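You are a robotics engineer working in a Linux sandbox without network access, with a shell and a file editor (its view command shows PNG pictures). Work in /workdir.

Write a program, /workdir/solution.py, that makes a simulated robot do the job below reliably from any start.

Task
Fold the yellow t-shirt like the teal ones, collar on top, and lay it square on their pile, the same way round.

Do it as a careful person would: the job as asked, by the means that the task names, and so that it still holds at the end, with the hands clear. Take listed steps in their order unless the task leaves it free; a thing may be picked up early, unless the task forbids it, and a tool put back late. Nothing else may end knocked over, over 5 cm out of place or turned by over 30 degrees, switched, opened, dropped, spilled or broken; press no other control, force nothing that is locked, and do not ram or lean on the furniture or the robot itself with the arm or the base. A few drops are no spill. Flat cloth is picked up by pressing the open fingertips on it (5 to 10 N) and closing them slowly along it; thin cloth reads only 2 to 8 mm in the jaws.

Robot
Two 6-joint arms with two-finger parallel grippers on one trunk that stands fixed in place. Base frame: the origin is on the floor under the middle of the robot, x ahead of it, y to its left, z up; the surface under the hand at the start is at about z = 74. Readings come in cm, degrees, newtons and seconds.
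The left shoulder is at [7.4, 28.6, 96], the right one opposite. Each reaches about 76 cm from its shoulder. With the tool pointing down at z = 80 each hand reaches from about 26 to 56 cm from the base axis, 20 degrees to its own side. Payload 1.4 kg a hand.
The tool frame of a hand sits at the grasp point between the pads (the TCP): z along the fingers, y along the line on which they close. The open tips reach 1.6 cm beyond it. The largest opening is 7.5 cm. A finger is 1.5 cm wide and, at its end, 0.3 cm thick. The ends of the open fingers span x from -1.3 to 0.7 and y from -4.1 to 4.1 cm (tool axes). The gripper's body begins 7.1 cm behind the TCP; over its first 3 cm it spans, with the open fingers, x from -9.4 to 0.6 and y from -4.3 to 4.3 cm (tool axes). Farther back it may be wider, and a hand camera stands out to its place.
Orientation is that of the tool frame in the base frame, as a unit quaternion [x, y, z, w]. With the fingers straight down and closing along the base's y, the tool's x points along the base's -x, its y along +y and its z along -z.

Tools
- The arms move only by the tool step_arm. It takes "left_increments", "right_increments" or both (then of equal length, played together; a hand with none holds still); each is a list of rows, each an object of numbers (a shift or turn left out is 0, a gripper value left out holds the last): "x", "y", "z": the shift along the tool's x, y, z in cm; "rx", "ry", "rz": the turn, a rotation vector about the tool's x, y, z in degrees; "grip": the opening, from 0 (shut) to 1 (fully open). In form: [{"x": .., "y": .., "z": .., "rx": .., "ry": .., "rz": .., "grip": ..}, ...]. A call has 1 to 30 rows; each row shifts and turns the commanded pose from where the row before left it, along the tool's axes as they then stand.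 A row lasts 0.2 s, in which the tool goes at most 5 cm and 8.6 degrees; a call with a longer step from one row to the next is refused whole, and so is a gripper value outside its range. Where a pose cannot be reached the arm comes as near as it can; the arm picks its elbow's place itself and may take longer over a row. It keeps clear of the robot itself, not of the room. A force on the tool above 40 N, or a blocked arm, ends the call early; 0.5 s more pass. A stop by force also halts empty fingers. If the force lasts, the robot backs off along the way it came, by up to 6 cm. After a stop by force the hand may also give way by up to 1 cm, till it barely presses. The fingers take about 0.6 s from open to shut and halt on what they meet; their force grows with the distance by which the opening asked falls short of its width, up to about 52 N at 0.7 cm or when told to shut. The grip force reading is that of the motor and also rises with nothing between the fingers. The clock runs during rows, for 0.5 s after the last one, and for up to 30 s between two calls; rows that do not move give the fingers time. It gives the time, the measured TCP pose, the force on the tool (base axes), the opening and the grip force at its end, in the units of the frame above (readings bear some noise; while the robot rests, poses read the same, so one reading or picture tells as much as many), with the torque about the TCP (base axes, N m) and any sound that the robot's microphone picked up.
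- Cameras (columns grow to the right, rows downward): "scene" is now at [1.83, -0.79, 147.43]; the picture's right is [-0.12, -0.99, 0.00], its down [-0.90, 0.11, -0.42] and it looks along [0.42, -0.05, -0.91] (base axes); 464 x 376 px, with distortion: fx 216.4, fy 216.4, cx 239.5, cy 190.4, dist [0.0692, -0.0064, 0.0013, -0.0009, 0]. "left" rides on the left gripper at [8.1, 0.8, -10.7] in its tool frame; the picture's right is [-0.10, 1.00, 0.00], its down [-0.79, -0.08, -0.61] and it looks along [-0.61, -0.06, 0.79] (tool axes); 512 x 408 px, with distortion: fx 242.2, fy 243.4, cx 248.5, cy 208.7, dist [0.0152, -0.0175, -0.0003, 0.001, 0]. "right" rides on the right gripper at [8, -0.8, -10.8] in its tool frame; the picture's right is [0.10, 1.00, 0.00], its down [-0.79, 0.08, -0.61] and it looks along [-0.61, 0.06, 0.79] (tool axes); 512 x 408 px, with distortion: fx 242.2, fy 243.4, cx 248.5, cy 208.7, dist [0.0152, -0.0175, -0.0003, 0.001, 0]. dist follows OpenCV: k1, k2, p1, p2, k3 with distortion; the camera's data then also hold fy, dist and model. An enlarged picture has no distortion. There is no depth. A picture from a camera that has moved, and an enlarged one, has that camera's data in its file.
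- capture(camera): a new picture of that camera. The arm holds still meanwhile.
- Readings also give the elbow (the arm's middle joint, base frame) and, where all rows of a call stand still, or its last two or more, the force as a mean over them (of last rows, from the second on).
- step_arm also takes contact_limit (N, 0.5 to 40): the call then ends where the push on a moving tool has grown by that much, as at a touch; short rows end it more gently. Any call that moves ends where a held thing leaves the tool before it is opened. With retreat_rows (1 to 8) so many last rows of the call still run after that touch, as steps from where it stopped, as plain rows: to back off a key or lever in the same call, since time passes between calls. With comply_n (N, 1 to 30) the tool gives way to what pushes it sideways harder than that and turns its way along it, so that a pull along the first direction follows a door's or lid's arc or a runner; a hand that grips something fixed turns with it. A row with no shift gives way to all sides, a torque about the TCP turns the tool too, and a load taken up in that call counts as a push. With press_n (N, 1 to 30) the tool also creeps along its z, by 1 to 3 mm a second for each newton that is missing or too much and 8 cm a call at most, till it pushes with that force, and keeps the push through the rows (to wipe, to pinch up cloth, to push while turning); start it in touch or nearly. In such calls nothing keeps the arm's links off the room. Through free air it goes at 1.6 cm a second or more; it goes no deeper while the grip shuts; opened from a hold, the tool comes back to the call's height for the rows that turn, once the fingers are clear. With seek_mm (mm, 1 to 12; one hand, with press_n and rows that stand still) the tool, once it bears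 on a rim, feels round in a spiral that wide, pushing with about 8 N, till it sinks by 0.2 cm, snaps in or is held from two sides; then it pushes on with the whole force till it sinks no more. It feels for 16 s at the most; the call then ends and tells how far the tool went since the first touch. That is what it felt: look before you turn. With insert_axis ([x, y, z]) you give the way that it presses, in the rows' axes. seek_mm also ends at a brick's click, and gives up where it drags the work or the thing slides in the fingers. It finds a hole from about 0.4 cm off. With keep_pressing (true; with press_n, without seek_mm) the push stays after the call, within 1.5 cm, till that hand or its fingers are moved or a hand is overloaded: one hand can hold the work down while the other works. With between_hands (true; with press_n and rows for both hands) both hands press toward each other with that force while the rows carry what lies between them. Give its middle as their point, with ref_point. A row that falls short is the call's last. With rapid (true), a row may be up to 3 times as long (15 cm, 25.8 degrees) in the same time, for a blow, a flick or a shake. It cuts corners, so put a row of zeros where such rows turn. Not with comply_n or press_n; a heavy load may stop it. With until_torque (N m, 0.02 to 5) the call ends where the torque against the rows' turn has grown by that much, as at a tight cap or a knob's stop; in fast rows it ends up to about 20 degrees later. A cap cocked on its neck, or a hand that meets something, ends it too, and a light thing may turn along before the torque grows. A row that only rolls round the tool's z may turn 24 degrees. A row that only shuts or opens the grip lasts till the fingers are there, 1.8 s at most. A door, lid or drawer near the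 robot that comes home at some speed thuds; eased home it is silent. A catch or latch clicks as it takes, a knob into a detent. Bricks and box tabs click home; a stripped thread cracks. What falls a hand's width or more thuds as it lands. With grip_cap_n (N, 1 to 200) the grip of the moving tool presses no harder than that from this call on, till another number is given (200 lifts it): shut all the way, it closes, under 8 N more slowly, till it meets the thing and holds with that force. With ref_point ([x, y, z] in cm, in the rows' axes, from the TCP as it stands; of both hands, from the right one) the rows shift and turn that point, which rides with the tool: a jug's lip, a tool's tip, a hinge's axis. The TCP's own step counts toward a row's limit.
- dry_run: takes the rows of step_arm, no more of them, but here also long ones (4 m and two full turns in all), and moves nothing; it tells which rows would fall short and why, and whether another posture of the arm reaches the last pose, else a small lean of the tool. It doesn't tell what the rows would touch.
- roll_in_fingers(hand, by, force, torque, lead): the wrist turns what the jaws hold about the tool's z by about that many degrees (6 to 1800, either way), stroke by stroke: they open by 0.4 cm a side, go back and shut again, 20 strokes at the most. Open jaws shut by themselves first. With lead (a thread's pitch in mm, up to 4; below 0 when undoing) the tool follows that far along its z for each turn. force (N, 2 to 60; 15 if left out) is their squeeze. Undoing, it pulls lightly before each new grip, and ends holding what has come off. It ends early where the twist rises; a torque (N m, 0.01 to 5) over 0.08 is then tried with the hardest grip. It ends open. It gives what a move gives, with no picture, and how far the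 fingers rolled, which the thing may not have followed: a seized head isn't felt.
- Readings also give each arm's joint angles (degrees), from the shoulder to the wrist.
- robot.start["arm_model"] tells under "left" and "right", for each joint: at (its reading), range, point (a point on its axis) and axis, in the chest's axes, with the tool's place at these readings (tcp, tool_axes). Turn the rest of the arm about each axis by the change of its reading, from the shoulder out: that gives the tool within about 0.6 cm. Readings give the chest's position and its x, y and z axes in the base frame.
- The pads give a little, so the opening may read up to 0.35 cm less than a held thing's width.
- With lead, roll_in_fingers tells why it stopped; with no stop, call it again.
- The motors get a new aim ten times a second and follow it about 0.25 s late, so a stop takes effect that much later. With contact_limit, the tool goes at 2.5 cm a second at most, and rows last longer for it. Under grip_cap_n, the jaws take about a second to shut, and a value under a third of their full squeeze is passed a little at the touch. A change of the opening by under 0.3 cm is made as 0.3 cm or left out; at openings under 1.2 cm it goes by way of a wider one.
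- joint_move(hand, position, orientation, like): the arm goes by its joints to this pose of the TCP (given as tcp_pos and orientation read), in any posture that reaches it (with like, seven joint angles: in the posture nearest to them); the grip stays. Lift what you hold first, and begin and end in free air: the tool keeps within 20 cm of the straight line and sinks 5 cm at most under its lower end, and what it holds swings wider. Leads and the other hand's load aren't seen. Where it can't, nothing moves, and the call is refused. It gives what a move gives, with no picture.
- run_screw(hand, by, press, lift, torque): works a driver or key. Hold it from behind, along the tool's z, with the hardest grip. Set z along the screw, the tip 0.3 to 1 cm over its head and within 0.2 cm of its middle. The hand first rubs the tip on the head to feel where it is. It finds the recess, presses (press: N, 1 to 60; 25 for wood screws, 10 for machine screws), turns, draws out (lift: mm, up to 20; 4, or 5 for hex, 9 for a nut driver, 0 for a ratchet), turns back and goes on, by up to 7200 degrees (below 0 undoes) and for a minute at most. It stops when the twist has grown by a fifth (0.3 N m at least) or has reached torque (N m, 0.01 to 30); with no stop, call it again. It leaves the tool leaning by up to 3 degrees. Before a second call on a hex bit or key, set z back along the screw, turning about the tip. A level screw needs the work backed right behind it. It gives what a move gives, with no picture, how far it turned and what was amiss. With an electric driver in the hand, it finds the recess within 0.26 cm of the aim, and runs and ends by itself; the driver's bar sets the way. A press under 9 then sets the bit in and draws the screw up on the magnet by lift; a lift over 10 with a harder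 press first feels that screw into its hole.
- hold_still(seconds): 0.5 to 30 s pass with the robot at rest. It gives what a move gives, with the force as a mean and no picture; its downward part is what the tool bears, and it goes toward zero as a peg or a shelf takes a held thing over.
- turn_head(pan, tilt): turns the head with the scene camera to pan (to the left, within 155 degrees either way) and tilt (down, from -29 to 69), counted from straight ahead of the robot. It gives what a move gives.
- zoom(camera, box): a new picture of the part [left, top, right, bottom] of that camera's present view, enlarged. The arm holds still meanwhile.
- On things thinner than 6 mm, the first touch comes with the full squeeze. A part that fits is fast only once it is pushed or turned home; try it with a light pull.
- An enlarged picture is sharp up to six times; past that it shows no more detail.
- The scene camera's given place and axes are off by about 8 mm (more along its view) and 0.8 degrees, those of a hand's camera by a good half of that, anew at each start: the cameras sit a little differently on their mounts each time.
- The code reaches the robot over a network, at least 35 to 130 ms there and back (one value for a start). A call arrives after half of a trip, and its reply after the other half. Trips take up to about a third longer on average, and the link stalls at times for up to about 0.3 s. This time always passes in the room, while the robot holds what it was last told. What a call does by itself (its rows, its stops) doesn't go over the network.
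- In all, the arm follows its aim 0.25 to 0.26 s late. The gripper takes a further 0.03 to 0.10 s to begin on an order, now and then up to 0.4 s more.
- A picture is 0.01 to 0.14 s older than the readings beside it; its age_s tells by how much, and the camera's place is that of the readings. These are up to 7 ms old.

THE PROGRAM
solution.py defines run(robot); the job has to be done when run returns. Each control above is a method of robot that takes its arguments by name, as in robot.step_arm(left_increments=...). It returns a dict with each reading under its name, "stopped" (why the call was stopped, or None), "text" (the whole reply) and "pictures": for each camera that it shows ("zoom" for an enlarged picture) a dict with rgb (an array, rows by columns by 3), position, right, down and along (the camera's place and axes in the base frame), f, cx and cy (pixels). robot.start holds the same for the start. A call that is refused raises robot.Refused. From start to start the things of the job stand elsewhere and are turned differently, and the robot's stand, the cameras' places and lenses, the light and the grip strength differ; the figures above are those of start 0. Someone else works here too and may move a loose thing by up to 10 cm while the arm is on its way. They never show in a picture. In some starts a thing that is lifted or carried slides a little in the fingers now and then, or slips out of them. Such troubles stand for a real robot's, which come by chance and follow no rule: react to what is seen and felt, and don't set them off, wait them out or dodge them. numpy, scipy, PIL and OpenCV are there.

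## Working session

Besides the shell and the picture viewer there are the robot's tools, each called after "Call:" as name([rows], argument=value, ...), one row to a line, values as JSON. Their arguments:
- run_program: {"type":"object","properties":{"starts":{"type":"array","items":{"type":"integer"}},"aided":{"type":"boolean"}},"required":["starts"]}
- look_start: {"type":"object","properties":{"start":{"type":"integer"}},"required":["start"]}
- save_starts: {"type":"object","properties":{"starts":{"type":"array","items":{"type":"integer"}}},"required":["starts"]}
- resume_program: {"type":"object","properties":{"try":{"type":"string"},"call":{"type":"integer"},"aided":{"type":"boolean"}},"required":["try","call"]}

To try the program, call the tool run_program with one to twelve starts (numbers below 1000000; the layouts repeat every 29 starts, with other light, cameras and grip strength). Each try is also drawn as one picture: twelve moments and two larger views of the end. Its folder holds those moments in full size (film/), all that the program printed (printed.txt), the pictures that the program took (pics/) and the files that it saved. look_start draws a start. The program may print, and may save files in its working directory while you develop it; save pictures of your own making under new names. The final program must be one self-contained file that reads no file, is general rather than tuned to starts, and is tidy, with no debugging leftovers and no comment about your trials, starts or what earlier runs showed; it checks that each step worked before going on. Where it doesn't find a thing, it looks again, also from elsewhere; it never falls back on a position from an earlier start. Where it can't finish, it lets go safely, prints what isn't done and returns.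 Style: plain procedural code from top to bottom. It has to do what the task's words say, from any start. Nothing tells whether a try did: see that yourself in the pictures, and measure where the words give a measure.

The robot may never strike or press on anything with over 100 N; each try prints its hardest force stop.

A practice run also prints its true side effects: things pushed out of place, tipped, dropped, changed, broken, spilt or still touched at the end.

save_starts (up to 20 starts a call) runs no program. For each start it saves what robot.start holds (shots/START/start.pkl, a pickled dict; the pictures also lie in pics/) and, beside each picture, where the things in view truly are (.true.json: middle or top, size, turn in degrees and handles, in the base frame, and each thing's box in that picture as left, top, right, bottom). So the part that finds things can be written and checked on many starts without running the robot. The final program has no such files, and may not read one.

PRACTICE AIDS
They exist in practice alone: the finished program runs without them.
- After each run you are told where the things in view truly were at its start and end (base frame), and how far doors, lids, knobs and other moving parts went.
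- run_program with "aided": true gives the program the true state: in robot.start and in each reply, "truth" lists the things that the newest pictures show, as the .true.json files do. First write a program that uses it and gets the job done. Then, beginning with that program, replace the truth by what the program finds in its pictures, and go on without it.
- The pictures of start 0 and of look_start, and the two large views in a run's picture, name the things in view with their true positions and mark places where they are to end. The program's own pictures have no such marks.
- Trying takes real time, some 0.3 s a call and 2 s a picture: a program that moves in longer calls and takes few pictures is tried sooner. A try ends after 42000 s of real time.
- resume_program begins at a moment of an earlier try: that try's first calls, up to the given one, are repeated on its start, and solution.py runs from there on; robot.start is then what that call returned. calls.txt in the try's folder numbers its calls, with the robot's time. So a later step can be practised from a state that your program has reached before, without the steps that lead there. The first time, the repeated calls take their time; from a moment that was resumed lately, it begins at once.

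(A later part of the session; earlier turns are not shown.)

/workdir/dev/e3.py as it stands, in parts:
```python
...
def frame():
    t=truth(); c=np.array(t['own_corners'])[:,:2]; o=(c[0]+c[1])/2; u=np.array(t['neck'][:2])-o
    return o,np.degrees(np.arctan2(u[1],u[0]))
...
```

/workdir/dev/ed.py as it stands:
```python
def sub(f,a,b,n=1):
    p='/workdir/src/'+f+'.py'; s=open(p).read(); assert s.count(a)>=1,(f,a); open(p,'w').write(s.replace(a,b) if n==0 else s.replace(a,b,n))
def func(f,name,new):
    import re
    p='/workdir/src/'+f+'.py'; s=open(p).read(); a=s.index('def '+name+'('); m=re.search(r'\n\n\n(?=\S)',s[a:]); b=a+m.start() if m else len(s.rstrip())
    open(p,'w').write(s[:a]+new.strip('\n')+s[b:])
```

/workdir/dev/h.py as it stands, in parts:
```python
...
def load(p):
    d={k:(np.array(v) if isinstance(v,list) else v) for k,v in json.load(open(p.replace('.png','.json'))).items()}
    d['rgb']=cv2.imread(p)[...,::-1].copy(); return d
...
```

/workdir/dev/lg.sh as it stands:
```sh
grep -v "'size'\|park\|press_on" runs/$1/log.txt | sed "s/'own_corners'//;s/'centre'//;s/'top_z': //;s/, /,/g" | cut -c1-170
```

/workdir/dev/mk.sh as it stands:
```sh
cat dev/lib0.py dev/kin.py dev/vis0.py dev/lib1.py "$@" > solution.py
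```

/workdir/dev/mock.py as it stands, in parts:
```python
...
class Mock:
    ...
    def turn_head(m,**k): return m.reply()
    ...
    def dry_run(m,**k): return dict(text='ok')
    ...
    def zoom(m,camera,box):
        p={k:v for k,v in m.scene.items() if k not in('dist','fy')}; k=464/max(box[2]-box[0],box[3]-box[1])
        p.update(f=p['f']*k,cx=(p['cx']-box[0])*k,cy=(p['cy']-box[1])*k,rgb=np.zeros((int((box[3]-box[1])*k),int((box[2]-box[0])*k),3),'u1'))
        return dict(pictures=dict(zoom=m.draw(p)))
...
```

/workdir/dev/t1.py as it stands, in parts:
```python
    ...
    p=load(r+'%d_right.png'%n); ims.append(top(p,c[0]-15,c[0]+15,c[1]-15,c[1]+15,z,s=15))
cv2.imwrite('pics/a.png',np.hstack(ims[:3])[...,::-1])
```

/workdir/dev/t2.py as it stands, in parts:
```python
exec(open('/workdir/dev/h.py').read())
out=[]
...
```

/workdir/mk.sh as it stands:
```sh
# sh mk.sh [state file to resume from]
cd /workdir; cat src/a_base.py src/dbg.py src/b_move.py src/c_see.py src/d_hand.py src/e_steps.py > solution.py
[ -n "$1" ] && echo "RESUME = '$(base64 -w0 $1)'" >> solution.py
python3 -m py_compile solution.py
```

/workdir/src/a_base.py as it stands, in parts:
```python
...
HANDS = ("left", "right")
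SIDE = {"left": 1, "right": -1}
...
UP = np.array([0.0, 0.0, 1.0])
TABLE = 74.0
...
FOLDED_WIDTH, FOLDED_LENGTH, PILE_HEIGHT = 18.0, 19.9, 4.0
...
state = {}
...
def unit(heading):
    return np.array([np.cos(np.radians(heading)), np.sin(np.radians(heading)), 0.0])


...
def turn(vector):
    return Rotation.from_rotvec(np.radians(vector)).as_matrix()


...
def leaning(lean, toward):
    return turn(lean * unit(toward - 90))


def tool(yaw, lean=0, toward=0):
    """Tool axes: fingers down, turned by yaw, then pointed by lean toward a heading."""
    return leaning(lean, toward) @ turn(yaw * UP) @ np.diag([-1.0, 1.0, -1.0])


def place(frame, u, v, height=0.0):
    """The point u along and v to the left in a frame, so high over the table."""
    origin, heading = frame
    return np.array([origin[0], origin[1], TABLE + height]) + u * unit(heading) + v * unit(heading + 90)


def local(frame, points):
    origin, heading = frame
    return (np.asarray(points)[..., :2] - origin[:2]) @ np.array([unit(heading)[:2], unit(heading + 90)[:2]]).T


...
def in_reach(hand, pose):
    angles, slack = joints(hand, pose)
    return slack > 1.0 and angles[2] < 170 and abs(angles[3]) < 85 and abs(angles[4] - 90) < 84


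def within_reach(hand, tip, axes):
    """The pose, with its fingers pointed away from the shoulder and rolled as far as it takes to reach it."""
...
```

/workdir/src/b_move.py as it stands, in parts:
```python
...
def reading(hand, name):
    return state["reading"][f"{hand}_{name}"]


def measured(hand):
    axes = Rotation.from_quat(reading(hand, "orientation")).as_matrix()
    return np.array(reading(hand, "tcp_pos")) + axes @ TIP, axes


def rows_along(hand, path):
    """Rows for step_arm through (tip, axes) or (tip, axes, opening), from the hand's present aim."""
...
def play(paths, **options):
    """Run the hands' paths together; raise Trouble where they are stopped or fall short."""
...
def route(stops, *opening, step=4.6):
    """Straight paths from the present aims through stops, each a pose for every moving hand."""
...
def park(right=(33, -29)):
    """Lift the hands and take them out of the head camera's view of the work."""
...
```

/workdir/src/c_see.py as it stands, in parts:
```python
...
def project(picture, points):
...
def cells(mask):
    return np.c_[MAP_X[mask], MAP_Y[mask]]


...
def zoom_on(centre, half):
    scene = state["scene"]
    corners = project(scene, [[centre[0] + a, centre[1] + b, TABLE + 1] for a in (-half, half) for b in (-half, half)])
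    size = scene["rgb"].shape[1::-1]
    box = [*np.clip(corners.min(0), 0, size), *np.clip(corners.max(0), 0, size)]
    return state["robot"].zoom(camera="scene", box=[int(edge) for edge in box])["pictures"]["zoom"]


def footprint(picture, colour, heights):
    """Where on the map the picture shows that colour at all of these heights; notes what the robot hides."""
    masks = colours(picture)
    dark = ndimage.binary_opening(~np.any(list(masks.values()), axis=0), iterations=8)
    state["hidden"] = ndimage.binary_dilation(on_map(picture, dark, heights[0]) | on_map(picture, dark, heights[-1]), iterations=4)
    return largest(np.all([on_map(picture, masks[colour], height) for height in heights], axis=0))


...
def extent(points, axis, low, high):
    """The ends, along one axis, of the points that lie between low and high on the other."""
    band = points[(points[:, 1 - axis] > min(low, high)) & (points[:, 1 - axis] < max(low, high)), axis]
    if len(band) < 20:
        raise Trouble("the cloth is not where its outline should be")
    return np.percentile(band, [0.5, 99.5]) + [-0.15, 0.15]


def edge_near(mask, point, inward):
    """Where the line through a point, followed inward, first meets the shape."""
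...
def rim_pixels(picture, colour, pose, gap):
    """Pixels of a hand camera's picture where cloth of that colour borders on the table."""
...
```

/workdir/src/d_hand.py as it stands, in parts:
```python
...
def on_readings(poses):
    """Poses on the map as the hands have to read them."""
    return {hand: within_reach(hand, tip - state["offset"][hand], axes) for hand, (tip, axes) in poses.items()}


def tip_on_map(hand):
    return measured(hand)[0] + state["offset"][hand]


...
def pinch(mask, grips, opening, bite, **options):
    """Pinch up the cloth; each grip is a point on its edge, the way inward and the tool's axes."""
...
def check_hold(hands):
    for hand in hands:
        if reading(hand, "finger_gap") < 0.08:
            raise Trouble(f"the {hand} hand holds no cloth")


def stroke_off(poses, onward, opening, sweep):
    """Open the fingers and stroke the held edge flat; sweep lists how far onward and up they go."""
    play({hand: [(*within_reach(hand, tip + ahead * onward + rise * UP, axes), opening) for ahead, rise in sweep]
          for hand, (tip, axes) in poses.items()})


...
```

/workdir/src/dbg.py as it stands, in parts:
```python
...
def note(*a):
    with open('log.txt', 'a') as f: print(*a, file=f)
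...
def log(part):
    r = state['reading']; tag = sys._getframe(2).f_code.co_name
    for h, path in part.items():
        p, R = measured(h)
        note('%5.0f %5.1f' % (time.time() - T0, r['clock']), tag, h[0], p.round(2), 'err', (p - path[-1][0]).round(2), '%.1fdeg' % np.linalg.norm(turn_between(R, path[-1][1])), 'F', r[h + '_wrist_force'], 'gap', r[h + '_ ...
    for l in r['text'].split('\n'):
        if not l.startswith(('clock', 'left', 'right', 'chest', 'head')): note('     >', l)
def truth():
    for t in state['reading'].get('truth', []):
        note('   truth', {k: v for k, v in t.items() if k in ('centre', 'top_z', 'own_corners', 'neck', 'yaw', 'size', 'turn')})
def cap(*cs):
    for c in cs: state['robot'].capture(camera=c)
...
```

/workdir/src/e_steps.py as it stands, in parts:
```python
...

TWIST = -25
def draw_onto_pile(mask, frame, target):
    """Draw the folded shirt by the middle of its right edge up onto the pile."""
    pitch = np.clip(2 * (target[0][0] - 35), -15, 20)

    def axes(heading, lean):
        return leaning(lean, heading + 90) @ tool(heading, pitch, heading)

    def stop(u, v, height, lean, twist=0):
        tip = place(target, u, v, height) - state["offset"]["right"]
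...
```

```bash
cd /workdir; cat > dev/p.py <<'E'
# top views in the pile's frame: p.py run:lo:hi[:z] ...
exec(open('/workdir/dev/h.py').read())
import re
ims=[]
for a in sys.argv[1:]:
    a=a.split(':'); d=sorted(glob.glob('runs/*'+a[0]))[-1]; lo,hi=int(a[1]),int(a[2]); z=float(a[3]) if len(a)>3 else 4.5
    m=re.findall(r'pile \[ *(\S+) +(\S+) +\S+ *\] (\S+)',open(d+'/log.txt').read())[-1]; fr=(np.array([float(m[0]),float(m[1]),74]),float(m[2]))
    fs=sorted(glob.glob(d+'/pics/*zoom.png')); fs=fs[lo:hi or None] if lo<0 else [p for p in fs if lo<=int(p.split('/')[-1][:3])<=hi]
    for p in fs:
        pic=load(p); s=9; U,V=np.meshgrid(16-np.arange(32*s)/s,35-np.arange(49*s)/s,indexing='ij')
        P=fr[0]+U[...,None]*unit(fr[1])+V[...,None]*unit(fr[1]+90)+z*UP
        uv=project(pic,P).astype('f4'); im=cv2.remap(pic['rgb'],uv[...,0],uv[...,1],cv2.INTER_CUBIC)
        for u in (-10,0,10): im[(16-u)*s,::4]=(0,0,255)
        for v in (-9,0,9,18,27): im[::4,(35-v)*s]=(0,0,255)
        cv2.putText(im,d[5:]+' '+p.split('/')[-1][:3],(2,12),0,.4,(255,0,0)); ims.append(im)
while len(ims)%4: ims.append(ims[0]*0)
cv2.imwrite('pics/a.png',np.vstack([np.hstack(ims[i:i+4]) for i in range(0,len(ims),4)])[...,::-1])
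E
python3 dev/p.py 029_start74:-11:0; grep "held\|laid" runs/029_start74/log.txt; grep "77.0\]" runs/029_start74/log.txt | cut -c1-50
```

```text
   held [-1.9  4.4] -17.1 seen 0.33 excess 0.6 0.47495237622744235 -4.441134080140856
   laid [ 0.5 -1.3] 10.9 seen 0.89 excess 0.3
   truth {'centre': [44.7, -32.7, 77.0], 'size': [
   truth {'centre': [44.7, -32.7, 77.0], 'size': [
   truth {'centre': [44.7, -32.7, 77.0], 'size': [
   truth {'centre': [44.7, -32.7, 77.0], 'size': [
   truth {'centre': [44.7, -32.7, 77.0], 'size': [
   truth {'centre': [44.7, -32.7, 77.0], 'size': [
   truth {'centre': [44.7, -32.7, 77.0], 'size': [
   truth {'centre': [43.6, -34.0, 77.0], 'size': [
   truth {'centre': [43.6, -34.0, 77.0], 'size': [
   truth {'centre': [42.9, -35.4, 77.0], 'size': [
   truth {'centre': [42.9, -35.4, 77.0], 'size': [
```

View /workdir/pics/a.png

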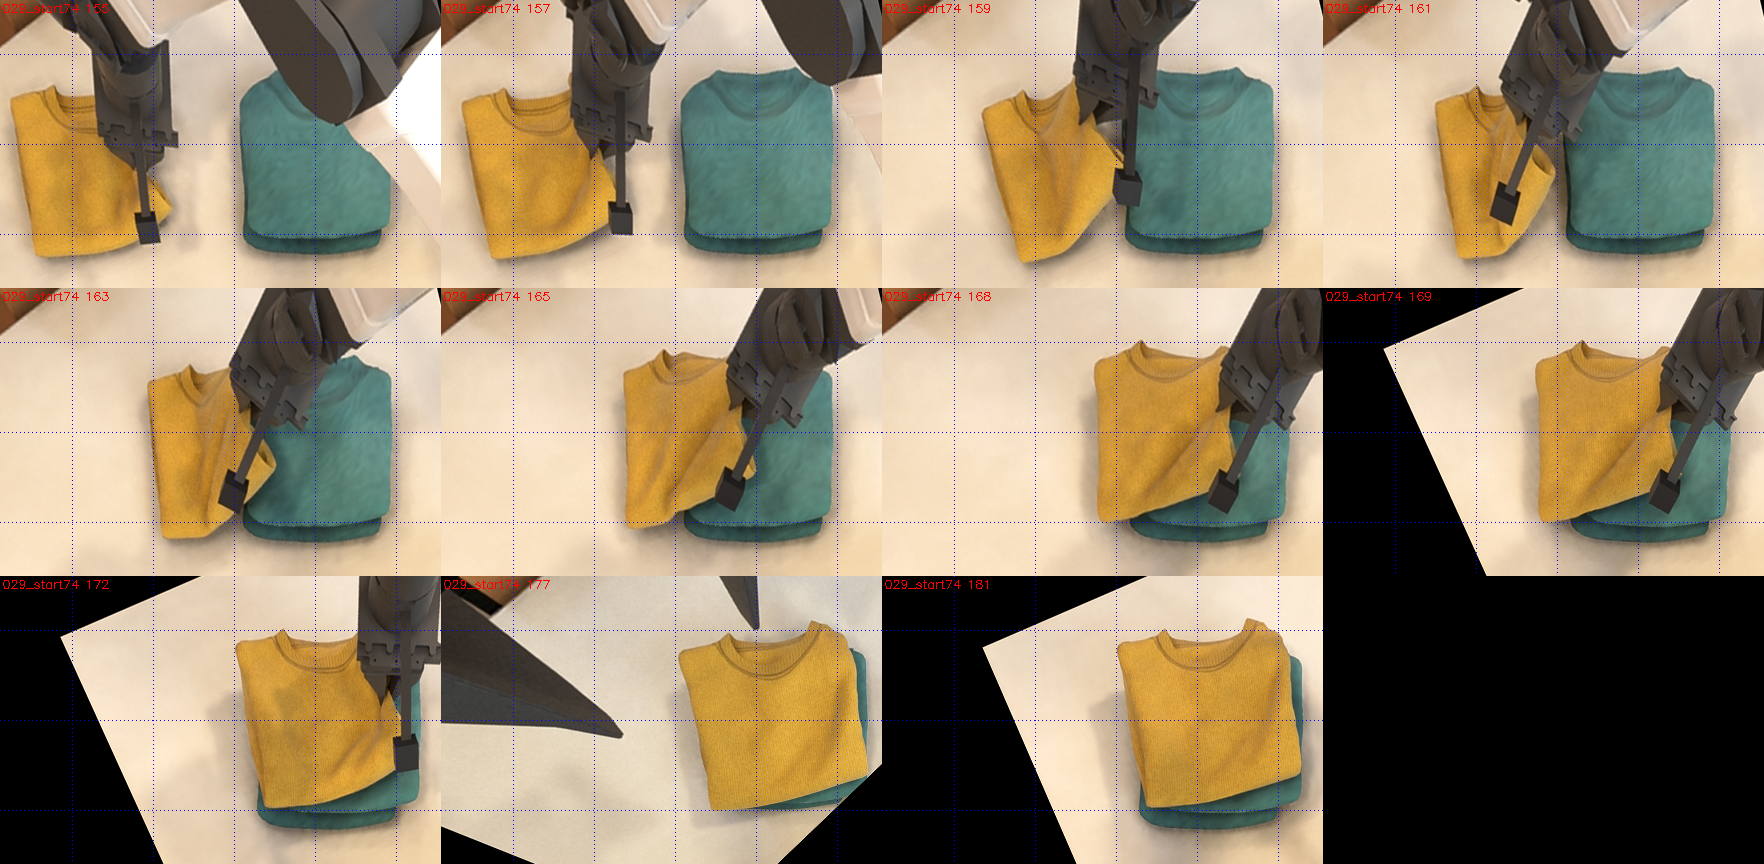

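```bash
cd /workdir; cat > dev/e1.py <<'E'
exec(open('/workdir/dev/ed.py').read())
F='e_steps'
sub(F,'TWIST = -25\n','')
func(F,'draw_onto_pile','''def trailing_edge(picture, target, height):
    """How far to the left of the pile's middle the drawn shirt's left edge lies, and its turn."""
    points = local(target, cells(footprint(picture, "yellow", [height])))
    left = extent(points, 1, -12, 12)[1]
    near, far = extent(points, 0, left - 7, left)
    along = np.linspace(near + 2.5, far - 4, 10)
    slope, middle = np.polyfit(along, [extent(points, 1, u - 0.5, u + 0.5)[1] for u in along], 1)
    note("   trailing v %.1f turn %.1f near %.1f far %.1f" % (middle, np.degrees(np.arctan(slope)), near, far)); truth()  #DBG
    return middle, np.degrees(np.arctan(slope))


def draw_onto_pile(mask, frame, target):
    """Draw the folded shirt by the middle of its right edge up onto the pile; a twist of the hand steers it."""
    pitch, twist = np.clip(2 * (target[0][0] - 35), -15, 20), 0.0

    def axes(heading, lean):
        return leaning(lean, heading + 90) @ tool(heading, pitch, heading)

    def stop(u, v, height, lean):
        tip = place(target, u, v, height) - state["offset"]["right"]
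        poses = [(tip, axes(target[1] + twist, angle)) for angle in range(lean, -40, -1)]
        return {"right": next((pose for pose in poses if in_reach("right", pose)), poses[-1])}

    inward = unit(frame[1] + 90)
    edge = edge_near(mask, place(frame, 0.2 - 0.03 * pitch, -FOLDED_WIDTH / 2, 0.2), inward)
    pinch(mask, {"right": (edge, inward, axes(frame[1], 12))}, 4.6, 3.6, height=1.0)
    u, v = local(target, tip_on_map("right"))
    stops = [stop(u, v - 2, 3, 25)]
    for v, height, edge_height, gain in ((12, 8.5, 1.2, 1.4), (4, 10.5, 2.0, 1.0), (-2.7, 11, 4.5, 1.2)):
        play(route([*stops, stop(0, v, height, 30)], step=2.3))
        check_hold(["right"])
        picture, stops = zoom_on(place(target, 0, 8), 22), []
        left, skew = trailing_edge(picture, target, edge_height)
        twist = np.clip(twist - gain * skew, -30, 30)
    right_edges = [extent(local(target, cells(pile)), 1, -8, 6)[0] for pile in (state["pile"], footprint(picture, "teal", (1.5, 3.0)))]
    dragged = np.clip(right_edges[0] - right_edges[1], 0, 2)
    v -= 2.6 + np.clip(left - FOLDED_WIDTH / 2 + dragged, -2, 3)
    note("   twist %.1f dragged %.1f v %.1f" % (twist, dragged, v), right_edges); cap("right")  #DBG
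    end = stop(0, v, PILE_HEIGHT + 2.3, 0)
    play(route([stop(0, v + 1.6, 10, 22), end], step=1.5))
    check_hold(["right"])
    zoom_on(target[0], 18); cap("right"); truth()  #DBG
    stroke_off(end, unit(target[1] + twist - 90), 4.6, ((0.8, 0), (1.8, 0), (2.3, 0.1), (2.8, 0.6), (3.2, 2), (3.2, 5), (2, 8)))
    play(route([{'right': within_reach('right', place(target, -4, 0, 23), tool(0))}], 7.5)); state['robot'].zoom(camera='right', box=[70, 0, 430, 290])  #DBG
''')
E
python3 dev/e1.py; sh mk.sh runs/027_start74/state_119.4_4.z
cat > dev/l2.sh <<'E'
grep "trailing\|twist\|laid\|TROUBLE\|pinch\|77.0\], 'size\|  > " runs/$1/log.txt | sed "s/, 'size.*'yaw'//;s/truth {'centre':/teal/" | uniq | cut -c1-150 | tail -${2:-16}
E
```

```text
(no output)
```

Call:
resume_program(try="027_start74", call=118, aided=true)

```text
start 74: the program ran to its end; ended at 148 s after 30 calls; force stops 0; side effects: none; picture: runs/030_start74/film.png
truly, at the start (base frame, cm): yellow t-shirt middle [46.6, 10.5, 74.2], its own corners (two of the hem, then the upper outer ends) [[22.5, 2.7, 74.2], [31.9, 31.3, 74.2], [63.5, 29.2, 74.3], [49.0, -14.5, 74.3]], the middle of its top edge [63.8, 4.9, 74.2], 100% lying open; folded teal t-shirt middle [44.7, -32.7, 77.0], turned -126.0 degrees; folded teal t-shirt middle [43.9, -31.6, 75.0], turned -129.0 degrees
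truly, at the end (base frame, cm): yellow t-shirt middle [43.1, -33.3, 79.5], its own corners (two of the hem, then the upper outer ends) [[54.2, -34.1, 78.9], [45.5, -40.9, 78.5], [47.3, -31.7, 79.1], [45.6, -36.0, 78.9]], the middle of its top edge [49.3, -39.5, 78.2], 29% lying open; folded teal t-shirt middle [43.8, -33.8, 77.0], turned -128.0 degrees; folded teal t-shirt middle [43.8, -31.6, 75.0], turned -129.0 degrees
```

```bash
cd /workdir; python3 dev/p.py 030_start74:-6:0; sh dev/l2.sh 030_start74
```

```text
   teal [44.7, -32.7, 77.0]: -126.0}
  165 133.2 pinch r [ 57.34 -16.03  74.8 ] err [ 0.64 -0.03  0.73] 1.3deg F [-1.0, -2.2, 6.4] gap 0.59 39.8 
   trailing v 23.5 turn 13.1 near -10.8 far 8.0
   teal [44.7, -32.7, 77.0]: -126.0}
   trailing v 16.1 turn 5.8 near -9.7 far 9.3
   teal [44.7, -32.7, 77.0]: -126.0}
   trailing v 10.8 turn 1.3 near -9.2 far 9.3
   teal [43.8, -33.8, 77.0]: -128.0}
   twist -25.7 dragged 1.5 v -8.3 [np.float64(-8.560911619482884), np.float64(-10.055300434380655)]
   teal [43.8, -33.8, 77.0]: -128.0}
   laid [ 0.1 -0.9] 3.8 seen 0.84 excess 0.9
   teal [43.8, -33.8, 77.0]: -128.0}
```

View /workdir/pics/a.png

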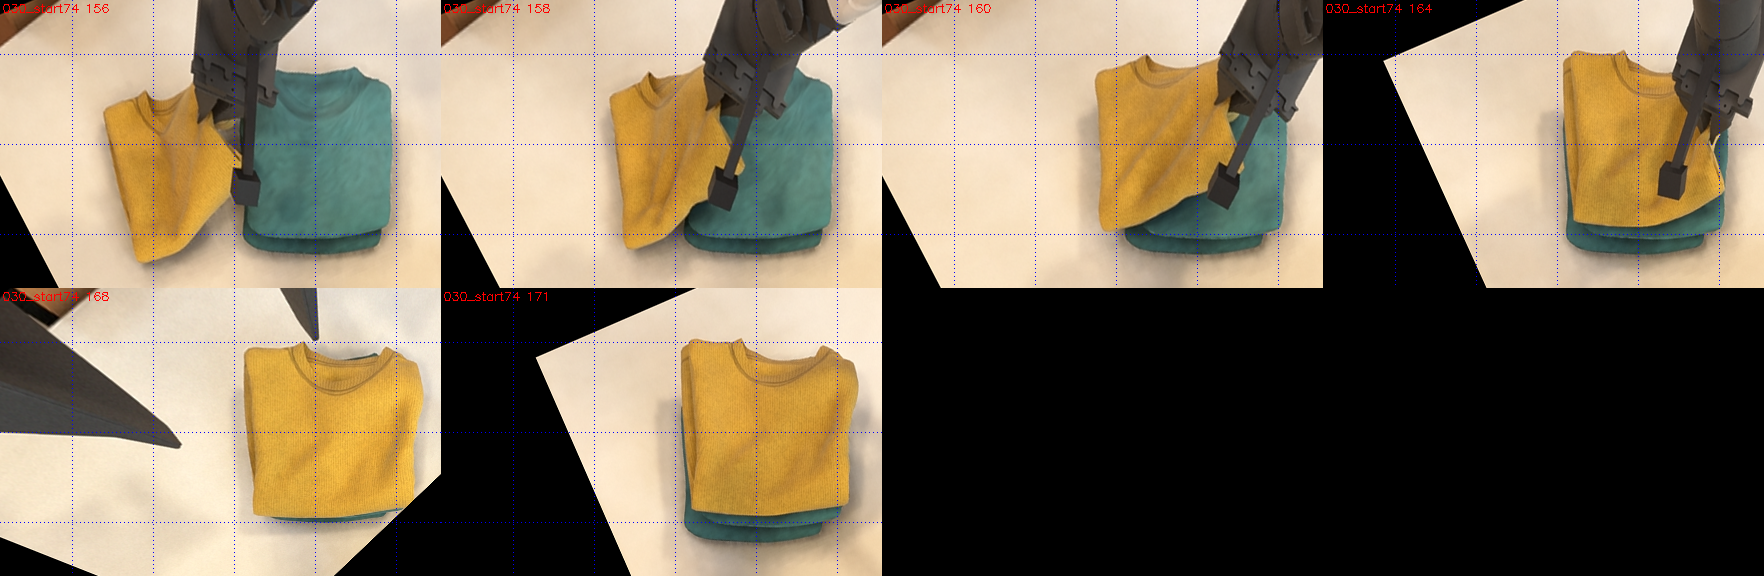

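```bash
cd /workdir; grep -v "'size'\|park" runs/027_start85/log.txt | sed "s/'own_corners'//;s/'centre'//;s/'top_z': //;s/, /,/g" | cut -c1-150 | awk '/step 3/{f=1} f' | grep -v "truth\|press_on" | head -44; grep -h -B0 "lay_collar_on_hem . .* 89\.\|lay_collar_on_hem . .* 9[01]\.\|   hem \|   half" runs/02[3-7]*/log.txt | cut -c1-120
```

```text
== step 3 at 43.7
   strip [22.9  1.9 74. ] 0.2 seen 0.99 excess 0.2
   locate left [ 0.7   2.01 -0.11  1.78 -0.96  0.52] share 0.99 116 [-0.05  0.06 -0.04]
   locate right [-0.37  1.07  0.27 -0.74 -0.4  -0.94] share 0.99 235 [0.33 0.4  0.23]
  608  55.3 slide l [49.37  6.84 74.92] err [-0.17  0.21  0.4 ] 0.5deg F [1.9,-0.9,1.1] gap 1.5 0.0 
  608  55.3 slide r [38.97 -7.3  74.37] err [ 0.08 -0.36 -0.14] 0.6deg F [0.7,-0.5,2.8] gap 1.52 0.1 
  642  56.6 slide l [49.44  7.75 79.04] err [-0.11  0.03 -0.33] 0.4deg F [0.4,-0.9,-0.8] gap 1.5 0.0 
  642  56.6 slide r [38.9  -8.12 78.46] err [ 0.02 -0.17 -0.21] 0.2deg F [1.9,0.6,0.1] gap 1.54 0.1 
== step 3 at 60.0
   strip [42.4 22.5 74. ] -84.6 seen 0.82 excess 0.4
   locate left [ 0.28  2.11  0.38 -1.75  1.51 -1.11] share 0.89 244 [0.04 0.07 0.04]
   locate right [ 0.39  0.86  0.02  1.09 -0.42  0.02] share 1.00 90 [0.43 0.39 0.3 ]
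  835  71.6 slide l [53.49  5.13 74.86] err [-0.11  0.4   0.33] 0.6deg F [-4.1,2.3,2.9] gap 1.5 0.0 
  835  71.6 slide r [38.26 -5.08 74.36] err [-0.04 -0.26 -0.02] 0.3deg F [2.6,0.1,6.1] gap 1.54 0.0 
  873  73.2 slide l [53.65  5.92 79.26] err [0.06 0.12 0.02] 0.2deg F [-5.0,0.6,0.1] gap 1.5 0.0 
  873  73.2 slide r [38.27 -5.97 78.47] err [-0.02 -0.15  0.05] 0.3deg F [-1.0,0.6,-1.0] gap 1.54 0.1 
== step 3 at 76.7
   strip [64.9  2.3 74. ] -177.9 seen 1.00 excess 0.4
   half [25.5  1.  74. ] 2.1 length 38.9 width 17.9
   locate left [ 0.41  2.34 -0.12  1.94  0.74 -1.42] share 0.84 90 [-0.11  0.11 -0.07]
   locate right [-0.41  1.11  0.19 -1.4  -1.01 -1.68] share 0.54 138 [0.24 0.41 0.15]
  985  85.8 pinch l [29.42  5.4  74.89] err [ 0.01 -0.21  0.58] 0.8deg F [-1.6,-0.1,4.1] gap 0.31 49.3 
  985  85.8 pinch r [29.38 -6.05 74.74] err [-0.05  0.05  0.74] 1.1deg F [-2.2,-0.5,6.0] gap 0.33 51.5 
 1037  88.1 lay_collar_on_hem l [20.07  5.4  89.73] err [-0.18  0.04  0.23] 0.8deg F [-0.2,0.3,-1.3] gap 0.31 48.7 
 1037  88.1 lay_collar_on_hem r [22.52 -6.61 88.31] err [ 1.76  0.05 -1.19] 6.2deg F [-0.1,1.3,0.1] gap 0.33 50.4 
TROUBLE folding it in half the right hand fell short of its aim
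 1090  90.9 let_go l [20.08  5.55 90.43] err [ 0.02  0.17 -0.11] 0.6deg F [0.3,0.2,-1.0] gap 3.5 0.1 
 1090  90.9 let_go r [22.57 -6.74 88.99] err [ 0.06 -0.12 -0.12] 0.6deg F [-0.4,0.3,-1.0] gap 3.52 0.0 
== step 3 at 94.3
   strip [48.6  3.4 74. ] -177.7 seen 0.68 excess 1.1
   locate left [ 2.4   1.78 -0.58  0.18  0.65  2.4 ] share 0.79 107 [0.1  0.01 0.08]
   locate right [ 0.63  1.61 -0.6  -0.34 -0.37 -1.27] share 0.55 113 [0.33 0.34 0.23]
TROUBLE folding it in half the left hand fell short of its aim
 1136 101.8 let_go l [27.07  7.56 78.15] err [ 0.07 -0.03 -0.21] 0.2deg F [1.1,0.6,-1.6] gap 3.5 0.0 
 1136 101.8 let_go r [29.02 -5.06 77.69] err [ 0.09  0.1  -0.09] 0.0deg F [-0.7,1.0,-0.3] gap 3.52 0.1 
== step 3 at 104.4
   strip [48.7  3.3 74. ] -178.3 seen 0.69 excess 0.9
   locate left [ 2.81  1.71 -0.5   3.83  0.09  1.75] share 0.65 111 [-0.01  0.06  0.  ]
   locate right [ 1.87  2.1  -0.91 -0.27  0.27 -2.1 ] share 0.51 125 [0.33 0.4  0.23]
TROUBLE folding it in half the left hand fell short of its aim
 1167 111.5 let_go l [26.48  7.86 79.51] err [ 0.14  0.03 -0.08] 0.5deg F [0.0,-0.7,-0.8] gap 3.5 0.0 
 1167 111.5 let_go r [29.02 -4.88 78.49] err [-0.12  0.09 -0.17] 0.3deg F [0.2,-0.2,-0.9] gap 3.52 0.2 
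== step 3 at 114.1
   strip [48.6  3.4 74. ] -177.7 seen 0.68 excess 1.1
   half [31.7 -1.3 74. ] 5.6 length 38.3 width 16.9
--
   hem 16.9
--
   half [31.5 -0.1 74. ] 5.2 length 18.3 width 18.2
--
   half [27.5  0.  74. ] 4.9 length 39.4 width 17.5
--
 1331  97.2 lay_collar_on_hem l [20.1   4.8  89.59] err [-0.07  0.1   0.09] 0.3deg F [0.6, -2.0, -0.2] gap 0.34 49.8 
 1331  97.2 lay_collar_on_hem r [20.89 -7.28 89.85] err [ 0.05 -0.08  0.35] 0.8deg F [0.9, 1.0, 0.2] gap 0.3 57.4 
   hem 20.3 aside -1.8 [-4.4507464   1.04038988] [-8.68728386  8.77841633]
--
   half [27.4 -1.3 74. ] 3.5 length 39.1 width 16.9
--
 1493 107.7 lay_collar_on_hem l [20.17  3.71 89.94] err [ 0.03 -0.11  0.44] 1.1deg F [0.8, -2.1, -0.9] gap 0.32 52.3 
 1493 107.7 lay_collar_on_hem r [20.85 -7.69 89.93] err [-0.09  0.16  0.43] 1.3deg F [0.9, 1.4, 0.0] gap 0.3 45.3 
   hem 14.8 aside -2.5 [-6.68801042  0.67560289] [-9.24986298  8.30239656]
--
   half [26.3  3.  74. ] 1.5 length 38.7 width 17.5
--
 1104  94.9 lay_collar_on_hem l [20.17  9.91 89.73] err [0.01 0.23 0.23] 0.9deg F [0.1, -1.3, -0.5] gap 0.27 42.9 
 1104  94.9 lay_collar_on_hem r [20.85 -3.4  89.85] err [0.02 0.   0.35] 0.9deg F [-0.5, 1.7, 0.6] gap 0.35 51.8 
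   hem 21.3 aside 0.3 [-8.44267687  9.08133839] [-8.67950344  8.65620456]
--
   half [25.5  1.  74. ] 2.1 length 38.9 width 17.9
--
 1037  88.1 lay_collar_on_hem l [20.07  5.4  89.73] err [-0.18  0.04  0.23] 0.8deg F [-0.2, 0.3, -1.3] gap 0.31 48.7 
```

```bash
cd /workdir; cat src/a_base.py src/dbg.py src/b_move.py src/c_see.py src/d_hand.py > solution.py; cat >> solution.py <<'E'
def run(robot):
    state.update(robot=robot, heading=0.0, mounts={hand: [] for hand in HANDS}, offset={hand: np.zeros(3) for hand in HANDS})
    state["reading"] = robot.turn_head(pan=-15, tilt=65)
    state["aim"] = {hand: measured(hand) for hand in HANDS}
    park()
    def stop(x,y,sep,h,lean,heading=2,side=21):
        return on_readings({hand:(np.array([x-0.3*SIDE[hand],y+sep/2*SIDE[hand],TABLE+h]), leaning(lean,heading+180)@leaning(7,heading)@tool(heading-90*SIDE[hand],side,heading-90*SIDE[hand])) for hand in HANDS})
    play(route([stop(29.4,0,14,10,0),stop(29.4,0,12,4,0)],0.3))
    for y in (-0.6,-3,3):
      for sep in (10,11,12,13):
        for x,lean in ((20.5,-22),(20.5,-16),(22.5,-22),(22.5,-16)):
            paths=route([stop(25.5,y,sep,12,-8),stop(x,y,sep,15.5,lean)],step=3)
            r=robot.dry_run(**{f"{hand}_increments": rows_along(hand, path) for hand, path in paths.items()})
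            note(y,sep,x,lean,r['text'][:260].replace('\n',' | '))
    for y,sep in ((-0.6,12),(-0.6,10.5),(3,11),(-3,11)):
        try: play(route([stop(25.5,y,sep,12,-8),stop(20.5,y,sep,15.5,-22)],step=3))
        except Trouble as t: note(t)
        note([reading(h,'joint angles') for h in HANDS])
        try: play(route([stop(29.4,0,12,4,0)]))
        except Trouble as t: note(t)
E
```

```text
(no output)
```

Call:
run_program(starts=[85], aided=true)

```text
start 85: the program ran to its end; ended at 22 s after 59 calls; force stops 0; side effects: none; picture: runs/031_start85/film.png
truly, at the start (base frame, cm): yellow t-shirt middle [43.2, 0.5, 74.2], its own corners (two of the hem, then the upper outer ends) [[22.8, -14.8, 74.2], [22.5, 15.3, 74.2], [53.1, 23.6, 74.3], [53.5, -22.4, 74.3]], the middle of its top edge [61.2, 0.7, 74.2], 100% lying open; folded teal t-shirt middle [40.6, -44.7, 77.0], turned -52.0 degrees; folded teal t-shirt middle [39.6, -45.3, 75.0], turned -55.0 degrees
truly, at the end (base frame, cm): yellow t-shirt middle [43.2, 0.5, 74.2], its own corners (two of the hem, then the upper outer ends) [[22.8, -14.8, 74.2], [22.5, 15.3, 74.2], [53.1, 23.6, 74.3], [53.5, -22.4, 74.3]], the middle of its top edge [61.2, 0.7, 74.2], 100% lying open; folded teal t-shirt middle [39.6, -45.3, 75.0], turned -55.0 degrees
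```

```bash
cd /workdir; cut -c1-230 runs/031_start85/log.txt | awk '{k=$0; sub(/^[^ ]+ [^ ]+ [^ ]+ [^ ]+ /,"",k); if (k==p) printf " (%s %s %s %s)",$1,$2,$3,$4; else printf "\n%s",$0; p=k}'
```

```text
   10   2.9 park l [32.81 33.27 90.9 ] err [-0.19  0.27 -0.1 ] 0.4deg F [1.1, 1.1, 0.8] gap 7.5 0.1 
   10   2.9 park r [ 32.86 -28.97  90.99] err [-0.14  0.03 -0.01] 0.3deg F [1.6, 0.1, -0.1] gap 7.5 0.0 
   21   6.3 run l [29.25  5.77 78.35] err [ 0.15 -0.23  0.35] 0.2deg F [0.7, -0.8, 0.4] gap 0.37 0.0 
   21   6.3 run r [29.6  -6.09 78.28] err [-0.1  -0.09  0.28] 0.3deg F [0.4, -0.5, 1.1] gap 0.37 0.1 
-0.6 10 20.5 -22 right hand would fall short: row 2, 3, 6 (row 2: the arm would meet the other arm; short by 2.8 cm and 3.0 degrees; another posture of the arm reaches the last pose) (-0.6 10 20.5 -16)
-0.6 10 22.5 -22 right hand would fall short: row 2, 3 (row 2: the arm would meet the other arm; short by 2.8 cm and 3.0 degrees; another posture of the arm reaches the last pose) (-0.6 10 22.5 -16)
-0.6 11 20.5 -22 right hand would fall short: row 2, 3, 6 (row 2: the arm would meet the other arm; short by 1.1 cm and 1.0 degrees; another posture of the arm reaches the last pose)
-0.6 11 20.5 -16 right hand would fall short: row 2, 3, 5 (row 2: the arm would meet the other arm; short by 1.1 cm and 1.0 degrees; another posture of the arm reaches the last pose) (-0.6 11 22.5 -22) (-0.6 11 22.5 -16)
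-0.6 12 20.5 -22 right hand would fall short: row 4, 5 (row 4: the arm would meet the other arm; short by 0.4 cm and 1.0 degrees; another posture of the arm reaches the last pose)
-0.6 12 20.5 -16 right hand would fall short: row 4, 5 (row 4: the arm would meet the other arm; short by 0.4 cm and 0.0 degrees; another posture of the arm reaches the last pose)
-0.6 12 22.5 -22 right hand would fall short: row 4, 5 (row 4: the arm would meet the other arm; short by 0.4 cm and 1.0 degrees; another posture of the arm reaches the last pose) (-0.6 12 22.5 -16)
-0.6 13 20.5 -22 every row is in reach (-0.6 13 20.5 -16) (-0.6 13 22.5 -22) (-0.6 13 22.5 -16)
-3 10 20.5 -22 left hand would fall short: row 2, 3, 4, 7 (row 2: the arm would meet the other arm; short by 0.6 cm and 1.0 degrees; another posture of the arm reaches the last pose) (-3 10 20.5 -16)
-3 10 22.5 -22 left hand would fall short: row 2, 3, 4 (row 2: the arm would meet the other arm; short by 0.6 cm and 1.0 degrees; another posture of the arm reaches the last pose) (-3 10 22.5 -16)
-3 11 20.5 -22 left hand would fall short: row 4 (row 4: the arm would meet the other arm; short by 1.6 cm and 1.0 degrees; another posture of the arm reaches the last pose) | right hand would fall short: row 6, 7 (row 6: the arm  (-3 11 20.5 -16)
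-3 11 22.5 -22 left hand would fall short: row 4 (row 4: the arm would meet the other arm; short by 1.6 cm and 1.0 degrees; another posture of the arm reaches the last pose) | right hand would fall short: row 6 (row 6: the arm wou (-3 11 22.5 -16)
-3 12 20.5 -22 right hand would fall short: row 6, 7 (row 6: the arm would meet the other arm; short by 0.7 cm and 1.0 degrees; another posture of the arm reaches the last pose)
-3 12 20.5 -16 right hand would fall short: row 6, 7 (row 6: the arm would meet the other arm; short by 0.4 cm and 0.0 degrees; another posture of the arm reaches the last pose)
-3 12 22.5 -22 right hand would fall short: row 6 (row 6: the arm would meet the other arm; short by 1.3 cm and 4.0 degrees; another posture of the arm reaches the last pose)
-3 12 22.5 -16 right hand would fall short: row 6 (row 6: the arm would meet the other arm; short by 0.6 cm and 1.0 degrees; another posture of the arm reaches the last pose)
-3 13 20.5 -22 every row is in reach (-3 13 20.5 -16) (-3 13 22.5 -22) (-3 13 22.5 -16)
3 10 20.5 -22 right hand would fall short: row 2, 3, 5 (row 2: the arm would meet the other arm; short by 1.8 cm and 2.0 degrees; another posture of the arm reaches the last pose) (3 10 20.5 -16)
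3 10 22.5 -22 right hand would fall short: row 2, 3, 6 (row 2: the arm would meet the other arm; short by 1.8 cm and 2.0 degrees; another posture of the arm reaches the last pose) (3 10 22.5 -16)
3 11 20.5 -22 right hand would fall short: row 2, 3, 5 (row 2: the arm would meet the other arm; short by 1.3 cm and 1.0 degrees; another posture of the arm reaches the last pose) (3 11 20.5 -16) (3 11 22.5 -22) (3 11 22.5 -16)
3 12 20.5 -22 right hand would fall short: row 3, 5 (row 3: the arm would meet the other arm; short by 0.4 cm and 0.0 degrees; another posture of the arm reaches the last pose)
3 12 20.5 -16 right hand would fall short: row 3, 5, 7 (row 3: the arm would meet the other arm; short by 0.4 cm and 0.0 degrees; another posture of the arm reaches the last pose)
3 12 22.5 -22 right hand would fall short: row 3, 5 (row 3: the arm would meet the other arm; short by 0.4 cm and 0.0 degrees; another posture of the arm reaches the last pose) (3 12 22.5 -16)
3 13 20.5 -22 left hand would fall short: row 7 (row 7: the arm would meet the other arm; short by 1.8 cm and 4.0 degrees; another posture of the arm reaches the last pose)
3 13 20.5 -16 left hand would fall short: row 7 (row 7: the arm would meet the other arm; short by 1.6 cm and 2.0 degrees; another posture of the arm reaches the last pose)
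3 13 22.5 -22 every row is in reach (3 13 22.5 -16)
   58  13.8 run l [25.37  5.29 86.19] err [ 5.17 -0.11 -3.31] 14.1deg F [0.1, 0.0, -1.3] gap 0.37 0.1 
   58  13.8 run r [26.46 -6.37 84.76] err [ 5.66  0.23 -4.74] 15.4deg F [2.1, 0.4, 0.0] gap 0.37 0.1 
the left hand fell short of its aim
[[56.6, -2.5, 0.0, 133.7, 23.1, 90.8, -34.5], [52.0, -0.8, 0.0, 135.4, 20.9, 86.4, -41.9]]
   62  14.8 run l [28.9   6.29 77.8 ] err [-0.2   0.29 -0.2 ] 0.5deg F [0.7, -0.3, 0.3] gap 0.37 0.2 
   62  14.8 run r [29.64 -6.18 78.09] err [-0.06 -0.18  0.09] 0.2deg F [0.0, -1.4, 0.5] gap 0.37 0.0 
   66  16.1 run l [25.94  5.19 83.72] err [ 5.74  0.54 -5.78] 16.0deg F [0.6, -0.4, -1.0] gap 0.37 0.0 
   66  16.1 run r [27.19 -5.94 83.36] err [ 6.39 -0.09 -6.14] 16.6deg F [1.8, 0.7, -0.1] gap 0.37 0.0 
the left hand fell short of its aim
[[54.8, 2.6, 0.0, 134.5, 18.7, 88.8, -35.6], [50.6, 3.2, 0.0, 134.8, 18.1, 84.7, -42.8]]
   70  17.1 run l [29.05  5.97 78.26] err [-0.05 -0.03  0.26] 0.5deg F [-1.9, 1.4, 0.9] gap 0.37 0.0 
   70  17.1 run r [29.64 -6.04 77.68] err [-0.06 -0.04 -0.32] 0.6deg F [-1.1, -1.3, 0.9] gap 0.37 0.0 
   75  18.1 run l [27.18  6.78 82.28] err [ 6.98 -1.72 -7.22] 17.8deg F [0.9, -2.2, -0.1] gap 0.37 0.1 
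   75  18.1 run r [28.5  -4.88 79.83] err [ 7.7  -2.38 -9.67] 19.8deg F [1.1, 0.7, -1.1] gap 0.37 0.0 
the left hand fell short of its aim
[[49.6, 4.0, 0.0, 136.7, 15.8, 85.3, -39.2], [48.7, 13.5, 0.0, 131.7, 13.4, 82.2, -43.4]]
   78  19.3 run l [29.2   6.33 77.91] err [ 0.1   0.33 -0.09] 0.3deg F [-1.1, 1.1, 0.4] gap 0.37 0.0 
   78  19.3 run r [29.75 -6.03 78.28] err [ 0.05 -0.03  0.28] 0.2deg F [-0.7, -0.3, -1.2] gap 0.37 0.0 
   84  20.9 run l [23.67  2.53 86.85] err [ 3.47  0.03 -2.65] 9.7deg F [0.4, -1.2, -0.2] gap 0.37 0.1 
   84  20.9 run r [24.5  -8.85 87.05] err [ 3.7  -0.35 -2.45] 10.2deg F [0.8, 0.2, -0.3] gap 0.37 0.1 
the left hand fell short of its aim
[[65.3, -0.9, 0.0, 131.9, 21.7, 98.2, -28.7], [55.2, -13.6, 0.0, 142.2, 23.4, 91.3, -40.7]]
   88  22.1 run l [28.93  6.21 78.26] err [-0.17  0.21  0.26] 0.4deg F [-0.2, 0.2, 0.1] gap 0.37 0.0 
   88  22.1 run r [30.02 -6.08 77.97] err [ 0.32 -0.08 -0.03] 0.2deg F [-1.2, 0.1, 1.0] gap 0.37 0.1 
```

```bash
cd /workdir; cat src/a_base.py src/dbg.py src/b_move.py src/c_see.py src/d_hand.py > solution.py; cat >> solution.py <<'E'
def run(robot):
    state.update(robot=robot, heading=0.0, mounts={hand: [] for hand in HANDS}, offset={hand: np.zeros(3) for hand in HANDS})
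    state["reading"] = robot.turn_head(pan=-15, tilt=65)
    state["aim"] = {hand: measured(hand) for hand in HANDS}
    park()
    def dry(tag,stops,step=4.6):
        paths=route(stops,step=step)
        try: t=robot.dry_run(**{f"{hand}_increments": rows_along(hand, path[:30]) for hand, path in paths.items()})['text']
        except robot.Refused as e: t=str(e)
        note(tag,len(paths['left']),'OK' if t.startswith('every') else t[:130].replace('\n',' | '))
    def stop(x,y,sep,h,lean,heading=2,side=21):
        return on_readings({hand:(np.array([29.4,y,TABLE+h])+(x-29.4)*unit(heading)+sep/2*SIDE[hand]*unit(heading+90), leaning(lean,heading+180)@leaning(7,heading)@tool(heading-90*SIDE[hand],side,heading-90*SIDE[hand])) for hand in HANDS})
    play(route([stop(29.4,0,16,10,0,0,26)],4.4))
    for y in (-3,1,7):
      for hd in (-10,0,10):
        for sep in (9.5,11):
            dry(('pinch',y,hd,sep),[stop(27,y,sep,8,0,hd,26),stop(27,y,sep,0.5,0,hd,26),stop(29.4,y,sep,0.5,0,hd,26)])
            dry(('fold',y,hd,sep),[stop(28.5,y,sep+.6,4,0,hd,31),stop(25.5,y,sep+.6,12,-8,hd,31),stop(20.5,y,sep+.6,15.5,-20,hd,31),stop(28.5,y,sep+.6,16.9,0,hd,31),stop(43,y,sep+.6,4.7,24,hd,31),stop(48,y,sep+.6,2.6,32,hd,31)])
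    def spots(c,heading,q,k):
        u, v, yaws = ((-7.5, 5.7, (0, 90)), (-7.5, -5.7, (90, 180)))[q]
        return {hand: (place((np.array(c), heading), k*u * SIDE[hand], k*v * SIDE[hand], 4), tool(yaw, 15, yaw)) for hand, yaw in zip(HANDS, max(heading,-180) + np.array(yaws))}
    park()
    play(route([spots((44,0),0,0,1.1)],1.5))
    for k in (0.75,0.87):
      for c in ((44,0),(44,7),(40,-3)):
        dry(('q0',k,c),[spots(c,h,0,k) for h in range(10,-101,-10)])
        dry(('q1',k,c),[spots(c,h,1,k) for h in range(-70,-201,-10)])
    for c in ((30,0),(36,3),(54,0)): dry(('adj',c),[spots((44,0),h,1,1) for h in range(-90,-181,-30)]+[spots(c,-180,1,.9)])
E
cat > dev/loc.py <<'E'
exec(open('/workdir/dev/h.py').read())
ims=[]
for f in sys.argv[1:]:
    k=pickle.load(open(f,'rb')); p=k['picture']; tip,axes,e=k['tip'],k['axes'],k['error']; im=p['rgb'].copy()
    for u,v in rim_pixels(p,k['colour'],(tip,axes),k['gap']): cv2.circle(im,(int(u),int(v)),1,(255,0,0),-1)
    m=k['mask']; P=np.c_[cells(m&~ndimage.binary_erosion(m))[::2],np.zeros(len(cells(m&~ndimage.binary_erosion(m))[::2]))+74+k['height']]
    Q=tip+(P-tip-e[:3])@turn(e[3:])
    for u,v in project(p,Q):
        if abs(u)<2000 and abs(v)<2000: cv2.circle(im,(int(u),int(v)),1,(0,0,255),-1)
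    cv2.putText(im,f[5:]+' '+k['hand']+str(e.round(1)),(2,12),0,.4,(255,0,0)); ims.append(im)
while len(ims)%3: ims.append(ims[0]*0)
cv2.imwrite('pics/a.png',np.vstack([np.hstack(ims[i:i+3]) for i in range(0,len(ims),3)])[...,::-1])
E
grep locate runs/027_start74/log.txt; python3 dev/loc.py runs/027_start85/k0[78]_loc.pkl runs/027_start74/k10_loc.pkl
```

```text
   locate left [ 0.65 -0.36  0.58  0.94 -2.97  0.18] share 0.98 143 [0.07 0.25 0.07]
   locate right [ 0.1  -0.08  0.38  0.7  -1.34 -0.1 ] share 0.98 157 [0.41 0.15 0.3 ]
   locate left [ 0.73 -0.2   0.36  0.93 -0.53 -0.57] share 1.00 158 [0.02 0.31 0.04]
   locate right [ 0.45 -0.14  0.33  1.09 -0.83 -0.36] share 1.00 173 [0.46 0.26 0.34]
   locate left [ 0.55 -0.25  0.07 -0.04 -3.18 -0.59] share 0.98 119 [0.12 0.26 0.11]
   locate right [ 0.68 -0.29  0.39 -1.6  -0.07 -0.38] share 0.98 227 [0.4  0.15 0.3 ]
   locate left [ 0.61 -0.21  0.61 -0.3  -0.92 -1.45] share 0.93 252 [0.02 0.31 0.04]
   locate right [ 0.91 -0.1   0.03  1.87 -0.57 -0.71] share 1.00 128 [0.5  0.07 0.38]
   locate left [ 0.81 -0.41  0.06  0.64 -2.9  -1.04] share 0.97 191 [-0.03  0.3  -0.  ]
   locate right [ 0.46  0.14  0.14 -0.15  1.25  0.29] share 0.99 145 [0.31 0.15 0.23]
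   locate right [ 0.75  0.01 -0.64  0.75  0.44  0.03] share 0.99 209 [0.3  0.09 0.23]
   locate right [ 0.69 -0.22 -0.27 -0.28  0.84 -0.18] share 0.93 257 [0.31 0.22 0.22]
```

Call:
run_program(starts=[85], aided=true)

```text
start 85: the program ran to its end; ended at 19 s after 56 calls; force stops 0; side effects: none; picture: runs/032_start85/film.png
truly, at the start (base frame, cm): yellow t-shirt middle [43.2, 0.5, 74.2], its own corners (two of the hem, then the upper outer ends) [[22.8, -14.8, 74.2], [22.5, 15.3, 74.2], [53.1, 23.6, 74.3], [53.5, -22.4, 74.3]], the middle of its top edge [61.2, 0.7, 74.2], 100% lying open; folded teal t-shirt middle [40.6, -44.7, 77.0], turned -52.0 degrees; folded teal t-shirt middle [39.6, -45.3, 75.0], turned -55.0 degrees
truly, at the end (base frame, cm): yellow t-shirt middle [43.2, 0.5, 74.2], its own corners (two of the hem, then the upper outer ends) [[22.8, -14.8, 74.2], [22.5, 15.3, 74.2], [53.1, 23.6, 74.3], [53.5, -22.4, 74.3]], the middle of its top edge [61.2, 0.7, 74.2], 100% lying open; folded teal t-shirt middle [40.6, -44.7, 77.0], turned -52.0 degrees; folded teal t-shirt middle [39.6, -45.3, 75.0], turned -55.0 degrees
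```

```bash
cd /workdir; grep -c OK runs/032_start85/log.txt; grep -v "OK\|park\| run " runs/032_start85/log.txt | cut -c1-170
```

```text
51
```

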